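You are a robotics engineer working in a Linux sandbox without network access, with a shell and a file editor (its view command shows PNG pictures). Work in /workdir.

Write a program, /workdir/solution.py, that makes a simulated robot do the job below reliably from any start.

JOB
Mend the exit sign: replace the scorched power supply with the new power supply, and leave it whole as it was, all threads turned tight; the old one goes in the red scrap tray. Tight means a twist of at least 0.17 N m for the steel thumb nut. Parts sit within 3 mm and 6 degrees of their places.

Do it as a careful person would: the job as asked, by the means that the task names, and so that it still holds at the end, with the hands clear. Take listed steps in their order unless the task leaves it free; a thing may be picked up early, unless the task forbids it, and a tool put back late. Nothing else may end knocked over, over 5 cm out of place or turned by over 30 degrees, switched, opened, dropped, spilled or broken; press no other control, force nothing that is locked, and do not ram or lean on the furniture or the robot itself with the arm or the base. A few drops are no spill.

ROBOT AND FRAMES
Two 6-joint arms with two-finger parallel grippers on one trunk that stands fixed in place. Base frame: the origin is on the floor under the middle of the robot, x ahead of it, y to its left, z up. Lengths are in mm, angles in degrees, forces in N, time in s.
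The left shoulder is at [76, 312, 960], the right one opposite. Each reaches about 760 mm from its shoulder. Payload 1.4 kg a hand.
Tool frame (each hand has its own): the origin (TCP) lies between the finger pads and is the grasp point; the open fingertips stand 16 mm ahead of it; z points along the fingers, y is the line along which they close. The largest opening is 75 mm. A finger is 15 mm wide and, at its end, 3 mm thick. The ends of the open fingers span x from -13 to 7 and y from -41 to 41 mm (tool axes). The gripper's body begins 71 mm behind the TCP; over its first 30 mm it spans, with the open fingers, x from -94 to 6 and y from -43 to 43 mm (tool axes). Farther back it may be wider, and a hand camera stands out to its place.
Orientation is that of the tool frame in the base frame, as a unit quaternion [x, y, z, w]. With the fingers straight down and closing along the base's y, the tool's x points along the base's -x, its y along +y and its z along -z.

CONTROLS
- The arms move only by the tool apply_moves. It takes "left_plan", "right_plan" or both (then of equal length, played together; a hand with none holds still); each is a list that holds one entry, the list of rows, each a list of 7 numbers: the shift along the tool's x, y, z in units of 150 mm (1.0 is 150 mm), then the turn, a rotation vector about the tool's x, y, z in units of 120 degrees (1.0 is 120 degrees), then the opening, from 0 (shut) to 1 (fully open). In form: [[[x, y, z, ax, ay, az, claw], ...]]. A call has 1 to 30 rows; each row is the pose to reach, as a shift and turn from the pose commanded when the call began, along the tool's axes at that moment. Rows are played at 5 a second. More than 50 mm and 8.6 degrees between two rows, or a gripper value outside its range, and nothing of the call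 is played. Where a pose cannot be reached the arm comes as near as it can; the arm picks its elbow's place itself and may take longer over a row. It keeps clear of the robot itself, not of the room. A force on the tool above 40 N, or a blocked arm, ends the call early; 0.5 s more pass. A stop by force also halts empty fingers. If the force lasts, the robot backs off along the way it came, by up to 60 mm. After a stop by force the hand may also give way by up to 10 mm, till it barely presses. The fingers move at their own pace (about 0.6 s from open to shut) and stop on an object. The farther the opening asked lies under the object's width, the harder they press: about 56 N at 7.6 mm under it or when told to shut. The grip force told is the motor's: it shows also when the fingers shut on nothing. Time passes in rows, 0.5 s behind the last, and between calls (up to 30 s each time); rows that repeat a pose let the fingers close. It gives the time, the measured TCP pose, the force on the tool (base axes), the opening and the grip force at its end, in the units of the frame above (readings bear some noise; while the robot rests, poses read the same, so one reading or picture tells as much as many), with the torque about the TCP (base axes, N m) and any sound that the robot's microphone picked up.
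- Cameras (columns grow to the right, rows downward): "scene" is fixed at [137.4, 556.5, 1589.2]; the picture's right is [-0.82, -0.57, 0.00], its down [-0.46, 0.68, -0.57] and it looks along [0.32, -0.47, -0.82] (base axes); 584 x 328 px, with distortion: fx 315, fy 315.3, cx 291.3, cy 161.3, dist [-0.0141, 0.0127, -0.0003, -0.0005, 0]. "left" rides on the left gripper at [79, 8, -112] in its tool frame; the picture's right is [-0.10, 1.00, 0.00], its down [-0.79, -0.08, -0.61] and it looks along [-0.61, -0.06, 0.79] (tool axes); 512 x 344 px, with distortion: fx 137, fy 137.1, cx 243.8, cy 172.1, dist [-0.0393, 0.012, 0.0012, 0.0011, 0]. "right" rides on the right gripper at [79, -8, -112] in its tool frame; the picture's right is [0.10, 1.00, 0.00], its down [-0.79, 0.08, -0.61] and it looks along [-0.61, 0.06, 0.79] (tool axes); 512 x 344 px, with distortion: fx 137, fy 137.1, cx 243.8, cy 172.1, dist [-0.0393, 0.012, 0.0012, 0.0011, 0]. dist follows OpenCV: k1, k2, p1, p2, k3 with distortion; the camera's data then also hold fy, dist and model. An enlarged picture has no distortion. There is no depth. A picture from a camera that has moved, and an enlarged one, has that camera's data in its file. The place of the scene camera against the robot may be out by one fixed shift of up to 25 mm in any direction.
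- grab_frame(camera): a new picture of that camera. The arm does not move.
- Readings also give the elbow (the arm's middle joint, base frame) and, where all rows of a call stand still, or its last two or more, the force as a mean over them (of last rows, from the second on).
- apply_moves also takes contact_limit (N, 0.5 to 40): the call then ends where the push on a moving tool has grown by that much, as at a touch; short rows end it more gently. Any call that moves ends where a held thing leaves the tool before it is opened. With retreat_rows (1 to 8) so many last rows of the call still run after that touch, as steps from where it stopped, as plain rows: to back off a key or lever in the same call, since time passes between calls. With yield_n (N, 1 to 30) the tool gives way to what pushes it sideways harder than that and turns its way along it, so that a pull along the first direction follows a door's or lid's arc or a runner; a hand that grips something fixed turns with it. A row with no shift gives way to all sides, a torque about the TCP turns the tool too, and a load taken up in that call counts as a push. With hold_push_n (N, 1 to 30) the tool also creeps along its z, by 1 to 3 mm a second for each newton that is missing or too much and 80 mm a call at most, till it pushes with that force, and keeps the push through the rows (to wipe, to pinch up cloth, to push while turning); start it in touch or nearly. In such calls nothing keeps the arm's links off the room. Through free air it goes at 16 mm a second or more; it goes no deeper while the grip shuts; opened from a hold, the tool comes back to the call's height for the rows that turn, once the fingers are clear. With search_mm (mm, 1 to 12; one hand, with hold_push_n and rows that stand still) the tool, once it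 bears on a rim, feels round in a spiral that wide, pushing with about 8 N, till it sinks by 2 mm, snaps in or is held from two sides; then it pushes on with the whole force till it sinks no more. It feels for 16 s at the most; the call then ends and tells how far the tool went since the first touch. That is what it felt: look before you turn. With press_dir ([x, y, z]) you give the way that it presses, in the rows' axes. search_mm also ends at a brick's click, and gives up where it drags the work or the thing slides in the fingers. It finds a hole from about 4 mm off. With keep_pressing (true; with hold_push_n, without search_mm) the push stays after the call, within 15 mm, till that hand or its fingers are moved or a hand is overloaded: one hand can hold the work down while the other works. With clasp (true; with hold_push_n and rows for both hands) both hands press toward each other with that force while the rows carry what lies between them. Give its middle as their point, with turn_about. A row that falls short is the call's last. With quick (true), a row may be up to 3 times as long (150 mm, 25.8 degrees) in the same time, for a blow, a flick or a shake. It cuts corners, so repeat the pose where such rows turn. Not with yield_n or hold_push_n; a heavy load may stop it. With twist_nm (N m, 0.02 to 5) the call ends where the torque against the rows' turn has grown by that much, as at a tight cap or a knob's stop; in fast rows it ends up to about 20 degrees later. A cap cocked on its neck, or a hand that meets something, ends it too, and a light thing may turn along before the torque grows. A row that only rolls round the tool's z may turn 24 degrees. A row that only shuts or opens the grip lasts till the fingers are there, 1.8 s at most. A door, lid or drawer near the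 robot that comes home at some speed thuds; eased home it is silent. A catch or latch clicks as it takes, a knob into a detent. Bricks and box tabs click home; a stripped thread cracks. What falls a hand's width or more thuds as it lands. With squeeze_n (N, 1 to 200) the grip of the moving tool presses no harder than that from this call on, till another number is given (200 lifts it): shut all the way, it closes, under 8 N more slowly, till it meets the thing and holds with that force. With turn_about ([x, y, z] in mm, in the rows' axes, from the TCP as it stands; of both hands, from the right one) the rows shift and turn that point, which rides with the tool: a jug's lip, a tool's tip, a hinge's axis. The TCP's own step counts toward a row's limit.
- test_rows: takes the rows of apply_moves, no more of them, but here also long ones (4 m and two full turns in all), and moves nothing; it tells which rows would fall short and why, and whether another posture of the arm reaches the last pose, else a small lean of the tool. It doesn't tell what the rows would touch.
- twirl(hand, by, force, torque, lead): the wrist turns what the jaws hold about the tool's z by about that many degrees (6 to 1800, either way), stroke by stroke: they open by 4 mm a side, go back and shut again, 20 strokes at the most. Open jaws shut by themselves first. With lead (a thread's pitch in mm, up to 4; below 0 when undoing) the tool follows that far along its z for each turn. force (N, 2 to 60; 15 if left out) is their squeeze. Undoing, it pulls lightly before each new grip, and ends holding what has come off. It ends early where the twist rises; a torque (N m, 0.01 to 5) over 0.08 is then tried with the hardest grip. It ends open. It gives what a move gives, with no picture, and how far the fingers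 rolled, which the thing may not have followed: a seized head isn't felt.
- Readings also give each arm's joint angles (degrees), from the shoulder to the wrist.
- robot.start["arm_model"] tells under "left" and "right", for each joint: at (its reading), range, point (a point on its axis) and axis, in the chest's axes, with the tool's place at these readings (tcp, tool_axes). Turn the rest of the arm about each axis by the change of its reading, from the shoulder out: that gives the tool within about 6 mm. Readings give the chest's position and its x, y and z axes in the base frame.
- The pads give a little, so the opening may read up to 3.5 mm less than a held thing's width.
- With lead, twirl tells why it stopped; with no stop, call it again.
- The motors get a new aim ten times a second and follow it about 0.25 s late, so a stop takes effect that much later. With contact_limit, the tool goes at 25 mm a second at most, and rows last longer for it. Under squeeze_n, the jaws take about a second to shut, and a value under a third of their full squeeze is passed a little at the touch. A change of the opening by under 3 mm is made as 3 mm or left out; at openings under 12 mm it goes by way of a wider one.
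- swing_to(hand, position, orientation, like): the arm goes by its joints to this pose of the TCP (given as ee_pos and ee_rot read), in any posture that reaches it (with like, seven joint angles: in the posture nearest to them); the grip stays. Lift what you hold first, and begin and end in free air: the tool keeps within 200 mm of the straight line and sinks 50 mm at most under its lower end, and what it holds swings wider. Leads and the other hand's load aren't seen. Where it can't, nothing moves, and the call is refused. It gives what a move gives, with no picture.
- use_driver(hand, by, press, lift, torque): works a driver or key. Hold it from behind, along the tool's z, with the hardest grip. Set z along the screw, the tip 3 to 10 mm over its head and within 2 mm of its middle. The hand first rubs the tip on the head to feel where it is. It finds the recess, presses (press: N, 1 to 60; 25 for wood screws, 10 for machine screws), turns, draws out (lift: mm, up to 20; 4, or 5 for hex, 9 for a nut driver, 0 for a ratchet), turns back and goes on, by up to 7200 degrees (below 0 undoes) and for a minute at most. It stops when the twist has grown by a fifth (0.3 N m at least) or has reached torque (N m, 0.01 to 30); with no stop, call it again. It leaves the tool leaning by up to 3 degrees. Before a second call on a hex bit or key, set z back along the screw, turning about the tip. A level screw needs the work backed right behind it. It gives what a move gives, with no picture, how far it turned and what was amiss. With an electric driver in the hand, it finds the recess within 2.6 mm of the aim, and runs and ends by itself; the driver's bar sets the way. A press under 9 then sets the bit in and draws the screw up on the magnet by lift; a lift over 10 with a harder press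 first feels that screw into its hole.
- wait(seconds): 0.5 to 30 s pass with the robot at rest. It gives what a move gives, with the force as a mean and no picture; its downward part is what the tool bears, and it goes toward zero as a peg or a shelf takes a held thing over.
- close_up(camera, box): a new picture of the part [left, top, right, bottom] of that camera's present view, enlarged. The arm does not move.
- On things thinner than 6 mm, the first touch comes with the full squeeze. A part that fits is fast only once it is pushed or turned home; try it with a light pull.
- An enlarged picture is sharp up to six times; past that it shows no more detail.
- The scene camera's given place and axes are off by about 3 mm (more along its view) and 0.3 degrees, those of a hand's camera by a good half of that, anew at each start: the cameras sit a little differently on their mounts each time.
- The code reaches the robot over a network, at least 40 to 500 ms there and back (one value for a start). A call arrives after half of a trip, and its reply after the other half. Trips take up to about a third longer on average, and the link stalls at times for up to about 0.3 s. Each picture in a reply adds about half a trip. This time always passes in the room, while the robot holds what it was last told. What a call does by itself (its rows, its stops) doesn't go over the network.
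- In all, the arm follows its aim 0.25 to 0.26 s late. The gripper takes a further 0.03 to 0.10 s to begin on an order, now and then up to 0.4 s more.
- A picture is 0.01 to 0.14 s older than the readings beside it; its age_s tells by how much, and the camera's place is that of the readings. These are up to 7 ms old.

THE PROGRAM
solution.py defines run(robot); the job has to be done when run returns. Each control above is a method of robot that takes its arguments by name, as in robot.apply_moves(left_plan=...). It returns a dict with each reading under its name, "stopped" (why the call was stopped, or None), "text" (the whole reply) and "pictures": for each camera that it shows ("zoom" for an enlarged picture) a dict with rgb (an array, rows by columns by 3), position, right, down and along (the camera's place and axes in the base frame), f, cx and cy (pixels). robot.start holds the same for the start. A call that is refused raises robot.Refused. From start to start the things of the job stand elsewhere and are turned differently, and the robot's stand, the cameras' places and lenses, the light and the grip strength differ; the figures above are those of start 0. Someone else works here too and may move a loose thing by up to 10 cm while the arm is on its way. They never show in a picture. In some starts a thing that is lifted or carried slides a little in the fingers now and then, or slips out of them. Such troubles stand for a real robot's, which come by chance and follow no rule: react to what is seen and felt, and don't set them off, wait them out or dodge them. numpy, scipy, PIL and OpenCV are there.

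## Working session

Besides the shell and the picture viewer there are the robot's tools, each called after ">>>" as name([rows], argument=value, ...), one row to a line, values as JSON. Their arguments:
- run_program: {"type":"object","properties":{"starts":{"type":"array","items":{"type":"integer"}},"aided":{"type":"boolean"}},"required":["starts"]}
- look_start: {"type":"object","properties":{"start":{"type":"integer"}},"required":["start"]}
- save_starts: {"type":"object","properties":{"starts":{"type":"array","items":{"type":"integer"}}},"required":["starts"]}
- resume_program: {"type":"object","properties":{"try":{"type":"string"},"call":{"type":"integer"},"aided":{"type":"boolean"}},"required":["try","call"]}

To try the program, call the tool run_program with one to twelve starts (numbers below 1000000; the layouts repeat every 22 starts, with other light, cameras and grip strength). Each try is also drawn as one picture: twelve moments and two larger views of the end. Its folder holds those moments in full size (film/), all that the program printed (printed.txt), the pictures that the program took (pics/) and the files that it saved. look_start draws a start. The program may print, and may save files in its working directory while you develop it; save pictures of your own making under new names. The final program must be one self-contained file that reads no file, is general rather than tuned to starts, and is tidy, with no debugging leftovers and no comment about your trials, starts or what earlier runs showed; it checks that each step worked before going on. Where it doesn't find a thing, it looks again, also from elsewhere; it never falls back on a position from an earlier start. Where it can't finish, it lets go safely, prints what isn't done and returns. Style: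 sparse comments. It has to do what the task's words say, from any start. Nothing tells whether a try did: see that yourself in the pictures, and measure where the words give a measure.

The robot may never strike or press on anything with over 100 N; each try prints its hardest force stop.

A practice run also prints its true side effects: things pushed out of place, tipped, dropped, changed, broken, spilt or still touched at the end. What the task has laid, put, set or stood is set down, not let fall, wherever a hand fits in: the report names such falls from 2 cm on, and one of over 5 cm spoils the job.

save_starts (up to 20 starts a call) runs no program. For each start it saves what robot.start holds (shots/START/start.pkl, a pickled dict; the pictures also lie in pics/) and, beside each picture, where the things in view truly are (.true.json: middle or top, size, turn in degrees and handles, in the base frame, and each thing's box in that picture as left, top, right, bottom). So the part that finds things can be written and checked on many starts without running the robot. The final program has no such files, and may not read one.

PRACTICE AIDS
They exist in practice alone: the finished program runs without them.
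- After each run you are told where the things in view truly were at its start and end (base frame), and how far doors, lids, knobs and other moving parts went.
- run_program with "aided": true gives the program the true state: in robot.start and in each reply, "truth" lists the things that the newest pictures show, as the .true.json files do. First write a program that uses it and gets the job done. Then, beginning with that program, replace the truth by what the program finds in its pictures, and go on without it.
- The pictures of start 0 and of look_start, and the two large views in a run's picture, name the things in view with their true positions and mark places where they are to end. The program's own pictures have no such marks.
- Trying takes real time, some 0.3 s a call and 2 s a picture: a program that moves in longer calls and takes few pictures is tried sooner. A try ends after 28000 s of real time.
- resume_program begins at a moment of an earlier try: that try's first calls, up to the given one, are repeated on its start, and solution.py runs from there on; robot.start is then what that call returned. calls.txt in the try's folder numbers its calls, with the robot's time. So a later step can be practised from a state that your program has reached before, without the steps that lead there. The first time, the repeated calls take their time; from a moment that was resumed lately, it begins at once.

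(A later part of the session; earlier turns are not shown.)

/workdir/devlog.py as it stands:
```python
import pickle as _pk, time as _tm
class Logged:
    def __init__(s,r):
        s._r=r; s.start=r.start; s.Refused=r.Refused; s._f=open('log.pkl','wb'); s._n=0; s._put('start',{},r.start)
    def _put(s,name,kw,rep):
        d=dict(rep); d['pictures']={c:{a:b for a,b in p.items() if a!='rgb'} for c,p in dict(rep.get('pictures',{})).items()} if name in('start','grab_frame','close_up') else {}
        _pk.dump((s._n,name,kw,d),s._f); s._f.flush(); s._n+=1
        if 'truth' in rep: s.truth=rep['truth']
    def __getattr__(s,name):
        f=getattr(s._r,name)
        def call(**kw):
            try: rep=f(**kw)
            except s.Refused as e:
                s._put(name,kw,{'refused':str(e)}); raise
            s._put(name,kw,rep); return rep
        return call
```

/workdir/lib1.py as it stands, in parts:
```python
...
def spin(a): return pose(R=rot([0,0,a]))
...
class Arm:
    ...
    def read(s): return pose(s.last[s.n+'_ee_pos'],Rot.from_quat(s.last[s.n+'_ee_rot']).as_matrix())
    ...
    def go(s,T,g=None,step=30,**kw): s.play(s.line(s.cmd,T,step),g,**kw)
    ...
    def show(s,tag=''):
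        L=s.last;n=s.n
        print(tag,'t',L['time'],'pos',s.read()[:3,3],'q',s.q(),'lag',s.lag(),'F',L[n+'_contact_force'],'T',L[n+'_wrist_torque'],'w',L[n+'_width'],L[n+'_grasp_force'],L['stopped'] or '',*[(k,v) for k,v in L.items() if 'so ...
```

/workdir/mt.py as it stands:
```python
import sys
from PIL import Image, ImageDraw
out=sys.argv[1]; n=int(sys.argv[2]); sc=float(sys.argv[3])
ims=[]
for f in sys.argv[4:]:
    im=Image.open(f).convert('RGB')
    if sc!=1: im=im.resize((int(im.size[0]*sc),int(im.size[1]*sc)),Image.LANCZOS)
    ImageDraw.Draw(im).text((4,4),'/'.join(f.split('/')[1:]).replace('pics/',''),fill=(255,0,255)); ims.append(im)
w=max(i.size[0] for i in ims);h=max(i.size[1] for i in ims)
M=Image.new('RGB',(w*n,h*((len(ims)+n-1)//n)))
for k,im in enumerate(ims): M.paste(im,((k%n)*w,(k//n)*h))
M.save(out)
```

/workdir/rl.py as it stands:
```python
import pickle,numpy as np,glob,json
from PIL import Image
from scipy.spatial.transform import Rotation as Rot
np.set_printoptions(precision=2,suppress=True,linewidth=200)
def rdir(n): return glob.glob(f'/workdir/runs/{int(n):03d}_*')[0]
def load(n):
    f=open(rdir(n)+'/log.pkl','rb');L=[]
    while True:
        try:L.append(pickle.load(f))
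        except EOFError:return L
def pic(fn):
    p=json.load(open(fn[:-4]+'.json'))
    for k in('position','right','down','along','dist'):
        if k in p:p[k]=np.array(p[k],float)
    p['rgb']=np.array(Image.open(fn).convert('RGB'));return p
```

```bash
cd /workdir; for r in runs/007* runs/008*; do sed -e 's/ q \[[^]]*\]//' -e 's/ w 7.*//' $r/printed.txt | awk 'NR<=36 || NR>=59'; done | cut -c1-170
```

```text
swing t 1.3 pos [449.4 236.4 914.1] lag [-0.36  0.48  0.    0.1   0.03  0.1 ] F [-5.6, 0.2, -0.8] T [-0.01, -0.04, -0.05]
big1 t 2.1 pos [430.7 233.6 898.2] lag [ 0.13  1.09 -0.34  0.61  0.02  0.17] F [-3.6, 1.6, -0.7] T [-0.03, -0.01, -0.01]
big-1 t 3.2 pos [464.3 248.1 924.3] lag [ 0.02 -0.45 -0.95 -0.05 -0.41 -0.16] F [-2.2, 0.2, -1.9] T [0.03, 0.02, 0.02]
big1 t 4.2 pos [431.9 233.6 897.7] lag [0.23 0.68 0.2  0.4  0.24 0.5 ] F [0.8, 0.7, 1.2] T [-0.04, -0.01, -0.04]
big-1 t 5.2 pos [466.1 246.2 923.5] lag [-0.14 -0.98 -0.28 -0.17 -0.19 -0.09] F [-3.0, -0.5, -1.2] T [0.05, -0.02, 0.03]
small+ t 6.0 pos [466.6 246.4 923.7] lag [-0.   -0.71 -0.26  0.2  -0.18  0.04] F [4.1, -0.3, 0.7] T [0.03, 0.01, 0.01]
small+ t 6.9 pos [466.5 245.  923.8] lag [-0.04 -0.7   0.15  0.14 -0.02  0.12] F [2.7, 0.3, -0.3] T [-0.02, 0.0, -0.01]
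small+ t 7.7 pos [464.4 245.  922.9] lag [ 0.09 -0.38 -0.22  0.3   0.16  0.26] F [1.5, 0.0, -0.3] T [-0.03, 0.0, -0.02]
small+ t 8.5 pos [463.5 244.8 922.3] lag [ 0.17 -0.28 -0.16  0.34  0.22  0.34] F [-0.5, 0.3, -0.5] T [0.0, 0.01, -0.01]
small+ t 9.3 pos [463.  244.6 922. ] lag [ 0.19 -0.16 -0.03  0.4   0.15  0.49] F [3.8, -0.9, 2.0] T [-0.03, 0.01, -0.03]
small+ t 10.3 pos [460.5 244.5 922.8] lag [ 0.25 -0.02  0.25 -0.16  0.12  0.33] F [3.5, 0.0, 0.8] T [0.03, 0.03, 0.02]
small+ t 11.1 pos [458.3 244.5 919.6] lag [ 0.24  0.14 -0.38  0.27 -0.02  0.45] F [-1.5, 0.5, 0.2] T [-0.07, -0.02, 0.0]
small+ t 11.9 pos [457.8 244.1 919.8] lag [ 0.34  0.28 -0.19  0.27  0.14  0.55] F [1.9, 0.0, 0.5] T [0.0, -0.01, 0.01]
small+ t 12.8 pos [457.6 243.  919.6] lag [ 0.25  0.41 -0.05  0.43  0.05  0.57] F [-0.7, -0.3, 0.5] T [0.01, -0.02, -0.02]
small+ t 13.6 pos [456.1 242.3 919.2] lag [0.22 0.52 0.04 0.32 0.01 0.44] F [-3.2, -0.1, -0.2] T [0.0, -0.02, -0.02]
small+ t 14.4 pos [452.  242.2 917.4] lag [ 0.24  0.41  0.04 -0.29  0.07  0.58] F [-4.1, 1.2, -1.1] T [-0.03, -0.03, -0.03]
small+ t 15.2 pos [451.6 240.5 917.3] lag [ 0.16  0.6   0.1  -0.1   0.1   0.15] F [-1.9, 0.3, -0.1] T [-0.06, -0.03, 0.0]
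small- t 16.1 pos [452.7 241.1 917.3] lag [ 0.14  0.33  0.17 -0.22  0.05  0.14] F [-0.4, -1.0, 0.0] T [-0.04, 0.02, -0.02]
small- t 16.9 pos [453.1 241.4 917.8] lag [ 0.04  0.22  0.08 -0.36 -0.11 -0.08] F [-4.1, 1.4, -1.1] T [0.03, -0.01, -0.02]
small- t 17.7 pos [454.5 241.4 918.6] lag [-0.06  0.11  0.1  -0.36 -0.19 -0.18] F [-1.9, -0.4, -0.1] T [-0.04, 0.04, 0.02]
small- t 18.5 pos [455.1 241.6 918.8] lag [-0.04 -0.01 -0.04 -0.4  -0.01 -0.28] F [1.8, -0.1, -0.2] T [0.0, -0.03, 0.04]
small- t 19.3 pos [457.5 241.4 919.1] lag [-0.15 -0.27  0.12 -0.27  0.02  0.06] F [0.9, -1.1, 0.5] T [0.07, 0.02, 0.05]
small- t 20.2 pos [460.3 242.7 919.7] lag [-0.1  -0.34  0.06  0.09 -0.21 -0.12] F [3.7, -0.4, 0.6] T [0.03, 0.03, 0.04]
small- t 21.1 pos [460.7 242.6 921.5] lag [-0.22 -0.44  0.25 -0.32 -0.26 -0.24] F [2.8, -0.9, 0.1] T [0.04, 0.03, -0.01]
small- t 21.9 pos [462.3 242.8 921. ] lag [-0.23 -0.59  0.02 -0.02 -0.22 -0.39] F [-1.7, -0.2, -0.7] T [0.01, -0.07, 0.03]
small- t 22.8 pos [462.7 244.2 921.6] lag [-0.14 -0.78  0.07 -0.32 -0.25 -0.41] F [-0.1, 0.4, -0.9] T [0.01, -0.02, 0.01]
small- t 23.6 pos [464.2 245.1 922.6] lag [-0.15 -0.91  0.14 -0.37 -0.3  -0.19] F [2.0, -0.7, -0.7] T [0.02, -0.04, 0.02]
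small- t 24.4 pos [464.9 245.6 923.2] lag [-0.23 -0.97  0.01 -0.4  -0.48 -0.28] F [-1.0, -0.6, -1.0] T [0.06, 0.0, 0.01]
small- t 25.2 pos [466.  246.3 924. ] lag [-0.05 -1.05 -0.06 -0.41 -0.07 -0.35] F [-3.9, -0.6, -1.7] T [0.04, -0.05, 0.03]
wait t 28.8 pos [466.7 246.4 924.7] lag [-0.03 -1.1   0.2  -0.5  -0.08 -0.34] F [-0.4, 0.3, -1.1] T [0.05, -0.01, 0.01]
Traceback (most recent call last):
  File "solution.py", line 76, in run
Traceback (most recent call last):
  File "solution.py", line 76, in run
    A.last=robot.swing_to(hand=name,position=T[:3,3].tolist(),orientation=Rot.from_matrix(T[:3,:3]).as_quat().tolist());A.cmd=T
           ~~~~~~~~~~~~~~^^^^^^^^^^^^^^^^^^^^^^^^^^^^^^^^^^^^^^^^^^^^^^^^^^^^^^^^^^^^^^^^^^^^^^^^^^^^^^^^^^^^^^^^^^^^^^
  File "solution.py", line 64, in call
    try: rep=f(**kw)
             ~^^^^^^
Refused: it found no way there; nothing movedsed: can't read runs/008*/printed.txt: No such file or directory
```

```bash
cd /workdir
sed -i 's#^def rdir.*#def rdir(n): n=str(n).split("_"); return glob.glob(f"/workdir/runs/{int(n[0]):03d}_"+("start"+n[1] if len(n)>1 else "*"))[0]#' rl.py
python3 - <<'E'
from rl import *
L=load('7_3')
for n,name,kw,r in L[5:]:
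    if 'left_ee_pos' in r: print(r['left_joint angles'],r['left_ee_pos'],r['left_elbow'],r['chest position'],r['right_ee_pos'])
E
```

```text
[6.2, 37.8, 0.0, 66.5, 71.1, 88.2, 6.1] [466.1, 246.2, 923.5] [240.8, 280.1, 1169.1] [0.1, -0.0, 960.0] [309.3, -122.6, 998.5]
[6.2, 37.7, 0.0, 66.6, 71.0, 88.3, 6.2] [466.6, 246.4, 923.7] [239.9, 280.0, 1168.9] [0.1, -0.0, 960.0] [309.3, -122.5, 998.5]
[6.3, 37.7, 0.0, 66.6, 71.0, 88.3, 6.2] [466.5, 245.0, 923.8] [239.9, 280.0, 1168.9] [0.1, -0.0, 960.0] [309.3, -122.6, 998.5]
[6.4, 37.7, 0.0, 66.8, 71.1, 88.3, 6.2] [464.4, 245.0, 922.9] [239.9, 280.0, 1168.9] [0.1, -0.0, 960.0] [309.3, -122.6, 998.5]
[6.4, 37.7, 0.0, 67.0, 71.2, 88.3, 6.2] [463.5, 244.8, 922.3] [239.9, 280.0, 1168.9] [0.1, -0.0, 960.0] [309.3, -122.6, 998.5]
[6.6, 37.7, 0.0, 67.1, 71.2, 88.6, 6.3] [463.0, 244.6, 922.0] [239.9, 279.2, 1168.9] [0.1, -0.0, 960.0] [309.3, -122.6, 998.5]
[6.7, 37.7, 0.0, 66.9, 72.0, 88.8, 6.6] [460.5, 244.5, 922.8] [239.9, 279.2, 1168.9] [0.1, -0.0, 960.0] [309.3, -122.6, 998.5]
[6.8, 37.8, 0.0, 67.6, 71.8, 89.1, 6.7] [458.3, 244.5, 919.6] [240.0, 277.9, 1168.9] [0.1, -0.0, 960.0] [309.3, -122.6, 998.5]
[6.9, 37.7, 0.0, 67.6, 71.9, 89.0, 6.7] [457.8, 244.1, 919.8] [240.0, 277.9, 1168.9] [0.1, -0.0, 960.0] [309.3, -122.6, 998.5]
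[7.1, 37.8, 0.0, 67.6, 71.9, 89.3, 6.8] [457.6, 243.0, 919.6] [239.8, 277.1, 1169.0] [0.1, -0.0, 960.0] [309.3, -122.6, 998.5]
[7.3, 37.8, 0.0, 67.7, 72.2, 89.5, 7.1] [456.1, 242.3, 919.2] [239.8, 277.1, 1169.0] [0.1, -0.0, 960.0] [309.3, -122.5, 998.5]
[7.4, 38.1, 0.0, 67.8, 72.9, 89.5, 7.1] [452.0, 242.2, 917.4] [240.9, 275.9, 1167.9] [0.1, -0.0, 960.0] [309.3, -122.6, 998.5]
[7.6, 38.1, 0.0, 67.8, 72.9, 89.6, 7.6] [451.6, 240.5, 917.3] [240.9, 275.9, 1167.9] [0.1, -0.0, 960.0] [309.3, -122.6, 998.5]
[7.5, 38.1, 0.0, 67.8, 72.8, 89.6, 7.6] [452.7, 241.1, 917.3] [240.9, 275.9, 1167.9] [0.1, -0.0, 960.0] [309.3, -122.6, 998.5]
[7.5, 38.1, 0.0, 67.6, 72.9, 89.6, 7.6] [453.1, 241.4, 917.8] [240.9, 275.9, 1167.9] [0.1, -0.0, 960.0] [309.3, -122.6, 998.5]
[7.5, 38.1, 0.0, 67.4, 72.7, 89.6, 7.6] [454.5, 241.4, 918.6] [240.9, 275.9, 1167.9] [0.1, -0.0, 960.0] [309.3, -122.6, 998.5]
[7.3, 38.1, 0.0, 67.4, 72.6, 89.3, 7.5] [455.1, 241.6, 918.8] [240.8, 277.1, 1168.0] [0.1, -0.0, 960.0] [309.3, -122.6, 998.5]
[7.2, 38.1, 0.0, 67.3, 72.2, 89.1, 7.1] [457.5, 241.4, 919.1] [240.8, 277.1, 1168.0] [0.1, -0.0, 960.0] [309.3, -122.6, 998.5]
[7.0, 38.1, 0.0, 67.1, 71.8, 89.0, 7.0] [460.3, 242.7, 919.7] [241.1, 278.0, 1168.0] [0.1, -0.0, 960.0] [309.3, -122.6, 998.5]
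[7.0, 38.1, 0.0, 66.6, 72.1, 88.9, 7.0] [460.7, 242.6, 921.5] [241.1, 278.0, 1168.0] [0.1, -0.0, 960.0] [309.3, -122.6, 998.5]
[6.8, 38.1, 0.0, 66.7, 71.7, 88.8, 7.0] [462.3, 242.8, 921.0] [241.1, 278.0, 1168.0] [0.1, -0.0, 960.0] [309.3, -122.6, 998.5]
[6.6, 38.0, 0.0, 66.6, 71.7, 88.7, 6.9] [462.7, 244.2, 921.6] [241.2, 279.0, 1168.0] [0.1, -0.0, 960.0] [309.3, -122.6, 998.5]
[6.5, 37.9, 0.0, 66.5, 71.5, 88.7, 6.5] [464.2, 245.1, 922.6] [241.2, 279.0, 1168.0] [0.1, -0.0, 960.0] [309.3, -122.6, 998.5]
[6.4, 37.9, 0.0, 66.4, 71.5, 88.6, 6.4] [464.9, 245.6, 923.2] [241.1, 279.9, 1167.9] [0.1, -0.0, 960.0] [309.3, -122.6, 998.5]
[6.1, 37.9, 0.0, 66.2, 71.4, 88.1, 6.3] [466.0, 246.3, 924.0] [240.9, 280.8, 1167.9] [0.1, -0.0, 960.0] [309.3, -122.5, 998.5]
[6.1, 37.9, 0.0, 66.1, 71.4, 88.1, 6.3] [466.7, 246.4, 924.7] [240.9, 280.8, 1167.9] [0.1, -0.0, 960.0] [309.3, -122.6, 998.5]
[-38.5, 4.8, 0.0, 96.9, 78.3, 90.1, -38.1] [246.0, 483.0, 991.8] [92.8, 325.9, 1223.1] [0.1, -0.0, 960.0] [309.3, -122.6, 998.5]
```

```bash
cd /workdir; python3 - <<'E'
from rl import *
def bp(p,u,v,z):
    d=p['along']+p['right']*(u-p['cx'])/p['f']+p['down']*(v-p['cy'])/p['f']
    X=p['position']+d*(746+z-p['position'][2])/d[2]
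    a=np.radians(-83.4);X=X-[484.5,106,746];return np.array([X[0]*np.cos(a)+X[1]*np.sin(a),-X[0]*np.sin(a)+X[1]*np.cos(a)])
p=pic('runs/004_start3/pics/006_zoom.png')
def f(n,u,v,z): print(n,bp(p,(u-934)/1.6,v/1.6,z))
f('nut',1215,247,82);f('clampTL',1154,199,67);f('clampBR',1339,336,67);f('hoodTL',1291,169,62);f('hoodBL',1308,365,62);f('hoodfoot',1317,403,26);f('clampfoot',1183,392,26);f('clampfoot2',1307,380,26)
f('base',1171,441,26);f('basefoot',1177,453,12);f('basefoot',1177,453,16);f('boardTL',1087,177,10);f('boardBL',1107,519,10);f('screw',1123,202,11);f('screw',1140,480,11)
for n,u,v in(('E',1492,181),('E',1504,310),('E',1559,305),('I',1632,167),('I',1677,294),('T',1669,164),('T',1727,182),('T',1724,289),('T',1696,292)):f(n,u,v,62)
p=pic('runs/004_start3/pics/007_zoom.png')
def f(n,u,v,z): print(n,bp(p,u,v-654,z))
f('nut',385,773,82);f('boardTR',435,717,10);f('boardBR',471,924,10);f('base',425,887,26)
for u,v in((163,793),(165,825),(218,764),(229,846),(283,800),(222,788)):f('arrow',u,v,62)
E
```

```text
nut [-151.33   11.96]
clampTL [-167.82   31.95]
clampBR [-122.27  -10.27]
hoodTL [-131.92   38.59]
hoodBL [-131.15  -15.75]
hoodfoot [-131.99  -15.48]
clampfoot [-167.62   -8.88]
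clampfoot2 [-134.23   -8.79]
base [-171.61  -22.21]
basefoot [-171.71  -21.66]
basefoot [-171.28  -22.81]
boardTL [-192.24   60.86]
boardBL [-191.81  -37.69]
screw [-182.55   52.16]
screw [-182.22  -27.96]
E [-79.4   30.04]
E [-79.26  -5.82]
E [-64.86  -5.87]
I [-42.3   30.32]
I [-33.93  -5.89]
T [-32.49  30.2 ]
T [-17.77  23.68]
T [-21.58  -5.73]
T [-28.94  -5.83]
nut [116.89  12.93]
boardTR [157.17  62.23]
boardBR [158.17 -35.33]
base [137.43 -21.27]
arrow [26.27 20.17]
arrow [25.45  5.92]
arrow [50.97 30.83]
arrow [51.05 -5.94]
arrow [76.25 12.1 ]
arrow [51.32 19.95]
```

```bash
cd /workdir; mkdir -p src; cat > src/a_geom.py <<'E'
"""Mends the exit sign: takes it apart, swaps the power supply and builds it up again."""
import itertools

import cv2
import numpy as np
from scipy.spatial.transform import Rotation


# ---------------------------------------------------------------- geometry (mm, degrees)

def rot(v):
    return cv2.Rodrigues(np.radians(np.asarray(v, float)))[0]


def rotvec(T):
    return Rotation.from_matrix(T[:3, :3]).as_rotvec(degrees=True)


def pose(p=(0, 0, 0), R=None):
    T = np.eye(4)
    T[:3, 3] = p
    if R is not None:
        T[:3, :3] = R
    return T


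def shift(x=0.0, y=0.0, z=0.0):
    return pose((x, y, z))


def turn(x=0.0, y=0.0, z=0.0):
    return pose(R=rot((x, y, z)))


def inv(T):
    return pose(-T[:3, :3].T @ T[:3, 3], T[:3, :3].T)


def apply(T, points):
    return np.asarray(points, float) @ T[:3, :3].T + T[:3, 3]


def as_pose(v):
    return pose(v[:3], rot(v[3:]))


def as_vector(T):
    return np.r_[T[:3, 3], rotvec(T)]


def between(A, B, s):
    return A @ as_pose(s * as_vector(inv(A) @ B))


def wrap(angle, period=360.0):
    return (angle + period / 2) % period - period / 2


def yaw_of(T):
    return np.degrees(np.arctan2(T[1, 0], T[0, 0]))


def tilt_of(T):
    return np.degrees(np.arccos(np.clip(T[2, 2], -1, 1)))


def norm(v):
    return np.linalg.norm(v, axis=-1)


def unit(v):
    return v / np.maximum(norm(v), 1e-9)[..., None]
E
cat > src/b_shapes.py <<'E'


# ---------------------------------------------------------------- shapes

TABLE, WOOD, ALU, GREEN, WHITE, BLACK, STEEL, BLUE, FINGER, OTHER = range(10)

# Typical look of each material: log brightness, log red/green, log blue/yellow, and their spread.
LOOK = np.array([[0.0, -0.15, -0.12], [0.0, 0.27, -0.55], [0.25, 0.04, -0.10], [-0.45, -0.8, -0.2],
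                 [0.65, 0.02, -0.07], [-0.8, 0.04, -0.05], [-0.05, 0.04, -0.08], [-0.35, -0.6, 0.75],
                 [-0.95, 0.05, -0.12], [0.0, 0.0, -0.1]])
SPREAD = np.array([[0.35, 0.04, 0.05], [0.4, 0.05, 0.08], [0.4, 0.05, 0.08], [0.5, 0.25, 0.3],
                   [0.2, 0.04, 0.05], [0.25, 0.05, 0.06], [0.45, 0.04, 0.06], [0.5, 0.2, 0.15],
                   [0.2, 0.06, 0.08], [2.0, 1.0, 1.0]])


class Prism:
    """A convex solid between two matching polygons."""

    def __init__(self, bottom, top, material, bevel=0.0, traced=True):
        bottom, top = np.array(bottom, float), np.array(top, float)
        n = len(bottom)
        self.corners = V = np.vstack([bottom, top])
        self.material, self.bevel, self.traced = material, bevel, traced
        self.middle = V.mean(0)
        self.radius = norm(V - self.middle).max()
        i = np.arange(n)
        j = (i + 1) % n
        caps = [np.cross(p - p.mean(0), p[j] - p.mean(0)).sum(0) for p in (bottom, top)]
        normals = unit(np.vstack([np.cross(top[j] - bottom, top - bottom[j])] + caps))
        centres = np.vstack([(bottom + bottom[j] + top + top[j]) / 4, bottom.mean(0), top.mean(0)])
        self.normals = normals * np.sign(((centres - self.middle) * normals).sum(1))[:, None]
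        self.offsets = (self.normals * centres).sum(1)
        # Each edge: its two corners and its two faces.
        self.edges = np.vstack([np.c_[i, j, i, np.full(n, n)], np.c_[i + n, j + n, i, np.full(n, n + 1)],
                                np.c_[j, j + n, i, j]])

    def hit(self, origin, rays):
        """Distance along each unit ray to the solid; inf where it misses."""
        out = np.full(len(rays), np.inf)
        to = self.middle - origin
        near = np.flatnonzero(to @ to - (rays @ to) ** 2 <= self.radius ** 2)
        if len(near):
            rate = rays[near] @ self.normals.T
            rate[np.abs(rate) < 1e-9] = 1e-9
            t = (self.offsets - self.normals @ origin) / rate
            enter = np.where(rate < 0, t, -np.inf).max(1)
            leave = np.where(rate > 0, t, np.inf).min(1)
            out[near] = np.where((enter < leave) & (enter > 0), enter, np.inf)
        return out

    def outline(self, eye, spacing):
        """Points on the outline as seen from eye, with the outward direction at each."""
        front = self.normals @ eye > self.offsets
        e = self.edges[front[self.edges[:, 2]] != front[self.edges[:, 3]]]
        a, b = self.corners[e[:, 0]], self.corners[e[:, 1]]
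        length = norm(b - a)
        count = np.where(length > 0.5, np.ceil(length / spacing), 0).astype(int)
        k = np.repeat(np.arange(len(e)), count)
        s = (np.arange(len(k)) - np.repeat(np.cumsum(count) - count, count) + 0.5) / count[k]
        points = a[k] + s[:, None] * (b - a)[k]
        out = unit(np.cross((b - a)[k], points - eye))
        n1, n2 = self.normals[e[k, 2]], self.normals[e[k, 3]]
        out *= np.sign((out * (n1 + n2)).sum(1))[:, None]
        rounding = (out * (n1 + n2)).sum(1) / (1 + (n1 * n2).sum(1)) - 1
        self.last = e[k], s  #DEV
        return points - self.bevel * rounding[:, None] * out, out


def slab(polygon, z0, z1, material, **kw):
    return Prism([(x, y, z0) for x, y in polygon], [(x, y, z1) for x, y in polygon], material, **kw)


def box(x0, x1, y0, y1, z0, z1, material, **kw):
    return slab([(x0, y0), (x1, y0), (x1, y1), (x0, y1)], z0, z1, material, **kw)


def disc(x, y, r, z0, z1, material, sides=32, **kw):
    a = np.arange(sides) * 2 * np.pi / sides
    r = r / np.cos(np.pi / sides)
    return slab(np.c_[x + r * np.cos(a), y + r * np.sin(a)], z0, z1, material, **kw)
E
cat > src/c_vision.py <<'E'


# ---------------------------------------------------------------- seeing

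def colour_features(rgb):
    log = np.log(rgb.astype(np.float32) + 6)
    r, g, b = log[..., 0], log[..., 1], log[..., 2]
    return np.stack([(r + g + b) / 3, r - g, b - (r + g) / 2], -1)


def sample(image, uv):
    uv = np.asarray(uv, np.float32)
    flat = uv.reshape(-1, 2)
    grid = np.zeros((-(-max(len(flat), 1) // 1024) * 1024, 2), np.float32)
    grid[:len(flat)] = flat
    out = cv2.remap(image, grid.reshape(-1, 1024, 2), None, cv2.INTER_LINEAR, borderMode=cv2.BORDER_REPLICATE)
    return out.reshape((-1,) + image.shape[2:])[:len(flat)].reshape(uv.shape[:-1] + image.shape[2:])


class Picture:
    def __init__(self, data):
        self.rgb = np.asarray(data["rgb"]).astype(np.float32)
        self.features = colour_features(cv2.GaussianBlur(self.rgb, (0, 0), 0.7))
        self.size = np.array(self.rgb.shape[1::-1])
        self.focal = np.array([data["f"], data.get("fy", data["f"])], float)
        self.centre = np.array([data["cx"], data["cy"]], float) - PIXEL_ORIGIN
        self.dist = np.asarray(data.get("dist", np.zeros(5)), float)
        axes = np.column_stack([data["right"], data["down"], data["along"]])
        self.given = pose(data["position"], Rotation.from_matrix(axes).as_matrix())

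    def project(self, points):
        xy = points[..., :2] / np.maximum(points[..., 2:], 1.0)
        if self.dist.any():
            k1, k2, p1, p2, k3 = self.dist
            x, y = xy[..., 0], xy[..., 1]
            r2 = np.minimum(x * x + y * y, 6.0)
            radial = 1 + r2 * (k1 + r2 * (k2 + r2 * k3))
            xy = np.stack([x * radial + 2 * p1 * x * y + p2 * (r2 + 2 * x * x),
                           y * radial + p1 * (r2 + 2 * y * y) + 2 * p2 * x * y], -1)
        return xy * self.focal + self.centre

    def shows(self, points, margin=4):
        uv = self.project(points)
        return (points[..., 2] > 20) & ((uv > margin) & (uv < self.size - 1 - margin)).all(-1)


def cast(scene, rays):
    """Distance and material of what each ray from the camera meets. scene: (solids, pose in camera)."""
    depth, material = np.full(len(rays), np.inf), np.full(len(rays), OTHER)
    for solids, T in scene:
        eye, local = inv(T)[:3, 3], rays @ T[:3, :3]
        for solid in solids:
            d = solid.hit(eye, local)
            nearer = d < depth
            depth[nearer], material[nearer] = d[nearer], solid.material
    return depth, material


def visible_edges(picture, solids, T, others, spacing=7.0):
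    """Outline points of the solids that the picture shows against another material."""
    eye = inv(T)[:3, 3]
    points, outs, inner = [], [], []
    tags = []  #DEV
    for solid in solids:
        if solid.traced:
            distance = max(norm(solid.middle - eye) - solid.radius / 2, 60)
            p, out = solid.outline(eye, spacing * distance / picture.focal[0])
            points.append(p)
            outs.append(out)
            inner.append(np.full(len(p), solid.material))
            tags.append(np.c_[np.full(len(p), solids.index(solid)), solid.last[0], solid.last[1]])  #DEV
    points, outs, inner = np.vstack(points), np.vstack(outs), np.concatenate(inner)
    keep = picture.shows(apply(T, points))
    points, outs, inner = points[keep], outs[keep], inner[keep]
    tags = np.vstack(tags)[keep]  #DEV
    P, out = apply(T, points), outs @ T[:3, :3].T
    pixel = P[:, 2:] / picture.focal[0]
    steps = (-2.5, -0.8, 1.2, 3.5)
    depth, material = cast([(solids, T)] + others, unit(np.vstack([P + (k * pixel + 0.2 * (k > 0)) * out
                                                                   for k in steps])))
    depth, material = depth.reshape(4, -1), material.reshape(4, -1)
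    outer = material[2]
    keep = ((material[0] == inner) & (material[1] == inner) & (outer != inner) & (material[3] == outer)
            & (depth[2] > norm(P) - 2 - 4 * pixel[:, 0]) & (depth[1] > norm(P) - 6 - 8 * pixel[:, 0])
            & (contrast(inner, outer)[1] > 1.6))
    visible_edges.tags = tags[keep]  #DEV
    return points[keep], outs[keep], inner[keep], outer[keep]


def contrast(inner, outer):
    """Weights that turn the colour step between two materials into 1, and how distinct that step is."""
    step = LOOK[outer] - LOOK[inner]
    weights = step / (SPREAD[outer] ** 2 + SPREAD[inner] ** 2)
    size = (weights * step).sum(-1)
    return weights / np.maximum(size, 1e-6)[..., None], np.sqrt(size)


def edge_profiles(picture, T, edges, reach):
    """For each edge point, how well the expected colour step fits at each offset across the edge."""
    points, outs, inner, outer = edges
    P, out = apply(T, points), outs @ T[:3, :3].T
    uv = picture.project(P)
    along = unit(picture.project(P + 0.1 * np.cross(out, unit(P))) - uv)
    normal = along[:, ::-1] * (1, -1)
    normal *= np.sign((normal * (picture.project(P + 0.1 * out) - uv)).sum(1))[:, None]
    t = np.arange(-reach - 3, reach + 4)
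    profile = sample(picture.features, uv[:, None] + t[:, None] * normal[:, None])
    level = (profile * contrast(inner, outer)[0][:, None]).sum(-1)
    step = (level[:, 4:-2] + level[:, 5:-1] - level[:, 2:-4] - level[:, 1:-5]) / 2
    return uv, normal, along, step


def find_edges(picture, T, edges, reach):
    """The pixel of each edge point in the picture, the edge's normal, and whether it was found."""
    uv, normal, along, step = edge_profiles(picture, T, edges, reach + 1)
    peak = (step[:, 1:-1] >= step[:, :-2]) & (step[:, 1:-1] >= step[:, 2:]) & (step[:, 1:-1] > 0.16)
    t = np.arange(-reach, reach + 1)
    score = np.where(peak, np.minimum(step[:, 1:-1], 0.5) * (1 - 0.5 * np.abs(t) / reach), 0)
    uv = uv + t[score.argmax(1), None] * normal
    fine = np.arange(-3, 3.01, 0.5)
    for _ in range(2):
        line = uv[:, None] + fine[:, None] * normal[:, None]
        rgb = sum(sample(picture.rgb, line + k * along[:, None]) for k in (-1.2, 0, 1.2))
        change = unit(rgb[:, -3:].mean(1) - rgb[:, :3].mean(1))
        slope = np.maximum((np.diff(rgb, axis=1) * change[:, None]).sum(-1), 0) ** 2
        uv = uv + ((slope @ (fine[1:] - 0.25)) / (slope.sum(1) + 1e-6))[:, None] * normal
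    return uv, normal, score.max(1) > 0


class Fit:
    """Pose of some solids in the camera, refined on their edges from a guess with the given spread."""

    def __init__(self, picture, solids, guess, spread, others=(), reaches=(8, 4, 2), pivot=None, begin=None):
        pivot = np.eye(4) if pivot is None else pivot
        spread = np.asarray(spread, float)
        self.T = guess if begin is None else begin
        self.share, self.count, self.sigma = 0.0, 0, spread
        for reach in reaches:
            edges = visible_edges(picture, solids, self.T, list(others))
            if len(edges[0]) < 8:
                self.share, self.count = 0.0, 0
                return
            uv, normal, found = find_edges(picture, self.T, edges, reach)
            local = apply(inv(pivot), edges[0])
            F = self.T @ pivot
            for scale in np.geomspace(max(reach * 0.6, 0.8), max(reach * 0.15, 0.5), 5):
                P = apply(F, local)
                at = picture.project(P)
                error = ((uv - at) * normal).sum(1)
                pull = np.stack([((picture.project(P + 0.01 * axis) - at) * normal).sum(1) / 0.01
                                 for axis in F[:3, :3].T], 1)
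                J = np.hstack([pull, np.radians(np.cross(local, pull))])
                weight = found / (1 + (error / scale) ** 2) ** 2 / (2 * scale) ** 2
                H = (J.T * weight) @ J + np.diag(spread ** -2.0)
                pulled = (J.T * weight) @ error - as_vector(inv(guess @ pivot) @ F) / spread ** 2
                F = F @ as_pose(np.linalg.solve(H, pulled))
            self.T = F @ inv(pivot)
        good = found & (np.abs(error) < 1.2)
        self.share, self.count = good.mean(), int(good.sum())
        self.information = H
        self.sigma = np.sqrt(np.diag(np.linalg.inv(H)))
        self.debug = at, uv, normal, good, error, edges, visible_edges.tags  #DEV
E
cat > dv.py <<'E'
from rl import *
import cv2
def draw(P,fits,sc=2,text=''):
    im=cv2.resize(P.rgb.astype(np.uint8),None,fx=sc,fy=sc,interpolation=cv2.INTER_CUBIC)
    for F in fits:
        if not hasattr(F,'debug'):continue
        at,uv,n,good=F.debug[:4]
        for a,g in zip(at,good):
            cv2.circle(im,tuple(int(round(x*16)) for x in (a+.5)*sc-.5),20,(0,255,255) if g else (255,0,0),-1,cv2.LINE_AA,4)
    cv2.putText(im,text,(4,14),0,0.45,(255,0,255),1,cv2.LINE_AA)
    return im
def save(ims,n=2,fn='tmp/m1.png'):
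    h=max(i.shape[0] for i in ims);w=max(i.shape[1] for i in ims)
    M=np.zeros((h*((len(ims)+n-1)//n),w*n,3),np.uint8)
    for k,i in enumerate(ims):M[(k//n)*h:(k//n)*h+i.shape[0],(k%n)*w:(k%n)*w+i.shape[1]]=i
    Image.fromarray(M).save(fn)
E
cat > t1.py <<'E'
from dv import *
PIXEL_ORIGIN=0.0
for f in 'a_geom b_shapes c_vision'.split(): exec(open(f'src/{f}.py').read())
D=dict(bx=175,by=49,bz=12,ax=154,ay=34,az=26,hx=115,hy=28,hz=62,c0=105,c1=117,c2=151,cy=21,cz=67,nr=12.2,nz=82,sx=165,sy=40,sr=3.5,sz=1,e0=-62.2,ty=18,i0=-25,i1=-16.7,a0=43,a1=68.3,a2=93.5,aw=7,ah=18.4,bev=0.6,st=134)
def model(D):
    g=type('d',(),D);b=dict(bevel=g.bev)
    S=[box(-g.bx,g.bx,-g.by,g.by,0,g.bz,WOOD,**b),box(-g.ax,g.ax,-g.ay,g.ay,g.bz,g.az,ALU,**b),box(-g.hx,g.hx,-g.hy,g.hy,g.az,g.hz,GREEN,**b)]
    for s in(-1,1):
        S+=[box(s*g.c1,s*g.c2,-g.cy,g.cy,g.az,g.cz,BLACK,**b),box(s*g.c0,s*g.c2,-g.cy,g.cy,g.hz,g.cz,BLACK,**b),disc(s*g.st,0,g.nr,g.cz,g.nz,STEEL)]
        for t in(-1,1):S.append(disc(s*g.sx,t*g.sy,g.sr,g.bz,g.bz+g.sz,STEEL,sides=12))
    z=(g.hz,g.hz+.05,WHITE)
    S+=[box(g.e0,g.e0+8,-g.ty,g.ty,*z),box(g.i0,g.i1,-g.ty,g.ty,*z),box(g.a0,g.a1+1,-g.aw,g.aw,*z),slab([(g.a1,-g.ah),(g.a2,0),(g.a1,g.ah)],*z)]
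    return S
TAB=[box(-900,900,-260,110,-20,0,TABLE,traced=False)]
if __name__=='__main__':
    S=pose((484.5,106,746))@turn(z=-83.4)
    ims=[]
    import time
    for fn in ['runs/004_start3/pics/006_zoom.png','runs/005_start3/pics/009_left.png','runs/005_start3/pics/011_zoom.png','runs/006_start3/pics/016_zoom.png']:
        P=Picture(pic(fn));T=inv(P.given)@S
        if P.size[0]>520:T=T@shift(-17,12)
        t=time.time();F=Fit(P,model(D),T,[10,10,10,4,4,4],[(TAB,T)],reaches=(24,16,8,4,2),pivot=shift(-134,0,60))
        print(time.time()-t,F.share,F.count,F.sigma,as_vector(shift(134,0,-80)@inv(T)@F.T@shift(-134,0,80)))
        ims.append(draw(P,[F],1.6))
    save(ims)
E
python3 t1.py
```

```text
0.04880023002624512 0.7972027972027972 456 [0.07 0.21 0.62 0.07 0.09 0.04] [-0.32 -0.32 -0.95  0.47 -0.17  0.16]
0.04273033142089844 0.740484429065744 214 [0.26 0.42 0.7  0.41 0.19 0.1 ] [ 2.12  0.14 -2.57  0.59 -0.33  0.07]
0.040079593658447266 0.7086330935251799 197 [0.07 0.13 0.19 0.17 0.11 0.08] [ 1.49  0.37 -1.69  0.34 -0.22 -0.02]
0.046688079833984375 0.4688279301745636 188 [0.15 0.07 0.15 0.08 0.1  0.08] [ 3.49  1.7   1.98  0.1  -0.15 -0.07]
```

View /workdir/tmp/m1.png

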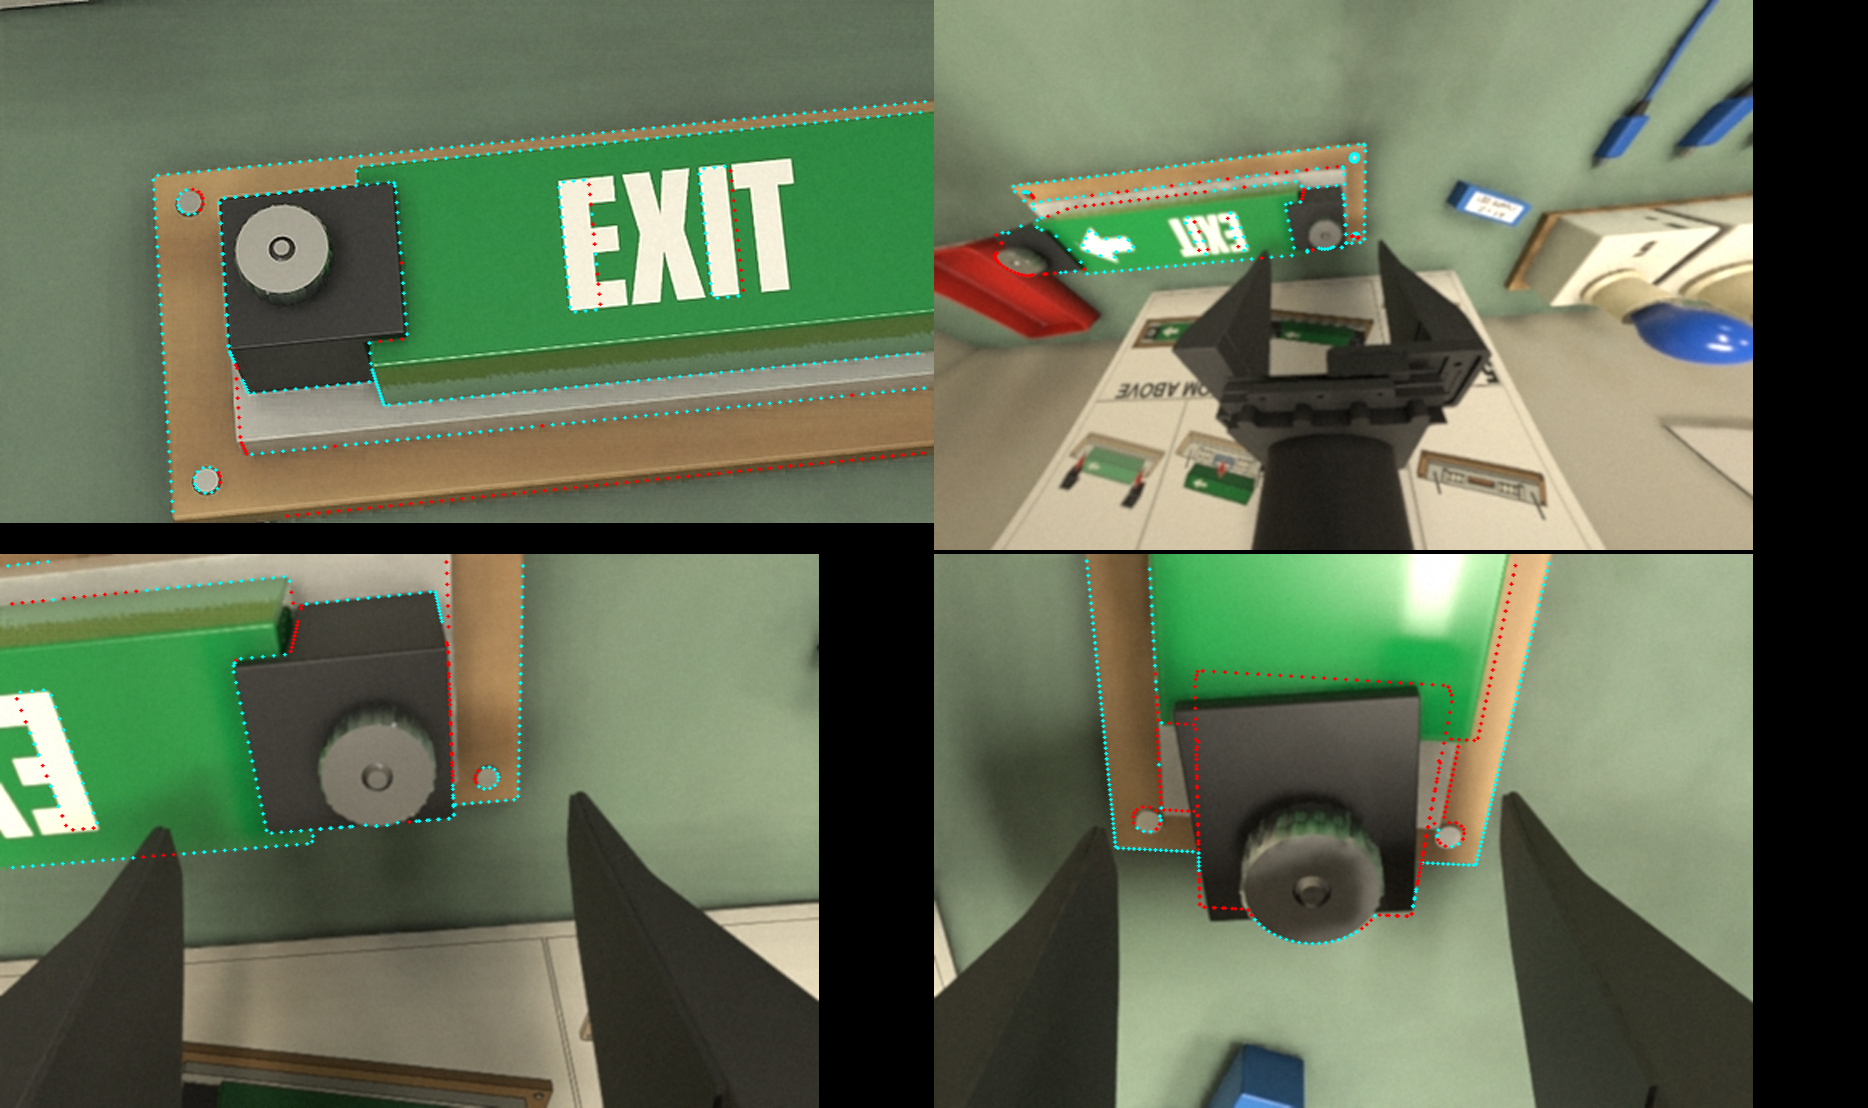

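```bash
cd /workdir; cat > truthdb.py <<'E'
import json,pickle,numpy as np
def things(i):
    T={}
    for c in ['scene','left','right']:
        for t in json.load(open(f'/workdir/shots/{i}/pics/000_{c}.true.json'))['things']:
            T[(t['name'],str(t.get('centre',t.get('top'))))]=t
    return list(T.values())
def sign(i):
    T=things(i);h=[t for t in T if 'hood' in t['name']][0]
    P=np.array([t['centre'] for t in T if 'clamp' in t['name']]);d=P[1]-P[0];d*=-np.sign(d[1])
    c=(P.sum(0)+h['centre'])/3
    return [float(round(x,2)) for x in(c[0],c[1],h['foot_top_z'][0]-26,np.degrees(np.arctan2(d[1],d[0])))]
if __name__=='__main__':
    D={}
    for i in range(24):
        s=pickle.load(open(f'/workdir/shots/{i}/start.pkl','rb'))
        D[tuple(float(x) for x in s['pictures']['scene']['position'])]=sign(i)
    print('SIGNS=',D)
    print('''def known_sign(robot):
    p=robot.start['pictures']['scene']['position'];k=min(SIGNS,key=lambda k:np.linalg.norm(p-k));v=SIGNS[k];print('match',np.linalg.norm(p-k))
    return pose(v[:3],rot([0,0,v[3]]))''')
E
python3 truthdb.py > known.py; cat lib1.py devlog.py known.py > solution.py; cat >> solution.py <<'E'
BASE=pose(R=np.array([[0,-1,0],[-1,0,0],[0,0,-1.]]).T)
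def grasp(p,yaw,pitch): return pose(p)@spin(yaw)@BASE@pose(R=rot([0,-pitch,0]))
def run(robot):
    robot=Logged(robot);S=known_sign(robot)
    for name,s in(('left',-1),('right',1)):
        A=Arm(robot,name);home=A.cmd
        p0=robot.start['pictures'][name];c=np.array([p0['cx'],p0['cy']])
        def shot(z,dy=-25):
            w=np.array([256,172])/z;robot.close_up(camera=name,box=[int(x) for x in(*(c+[0,dy]-w),*(c+[0,dy]+w))])
        for g in (0,0.33,1):
            A.go(S@grasp((s*110,-120,130),s*25,20),g=g);A.last=robot.wait(seconds=1);shot(3,15)
        robot.grab_frame(camera=name)
        for p,yaw,pitch,z in(((s*100,0,150),s*20,30,1.5),((s*134,0,115),s*20,30,2.5),((s*134,0,115),s*75,30,2.5),((s*134,0,115),-s*30,30,2.5),((s*134,0,125),-s*85,-15,2.5),((s*30,0,125),-s*75,-15,2),((s*30,0,115),s*20,35,2)):
            A.go(S@grasp(p,yaw,pitch),step=20);A.show();shot(z)
        A.go(home)
E
```

```text
(no output)
```

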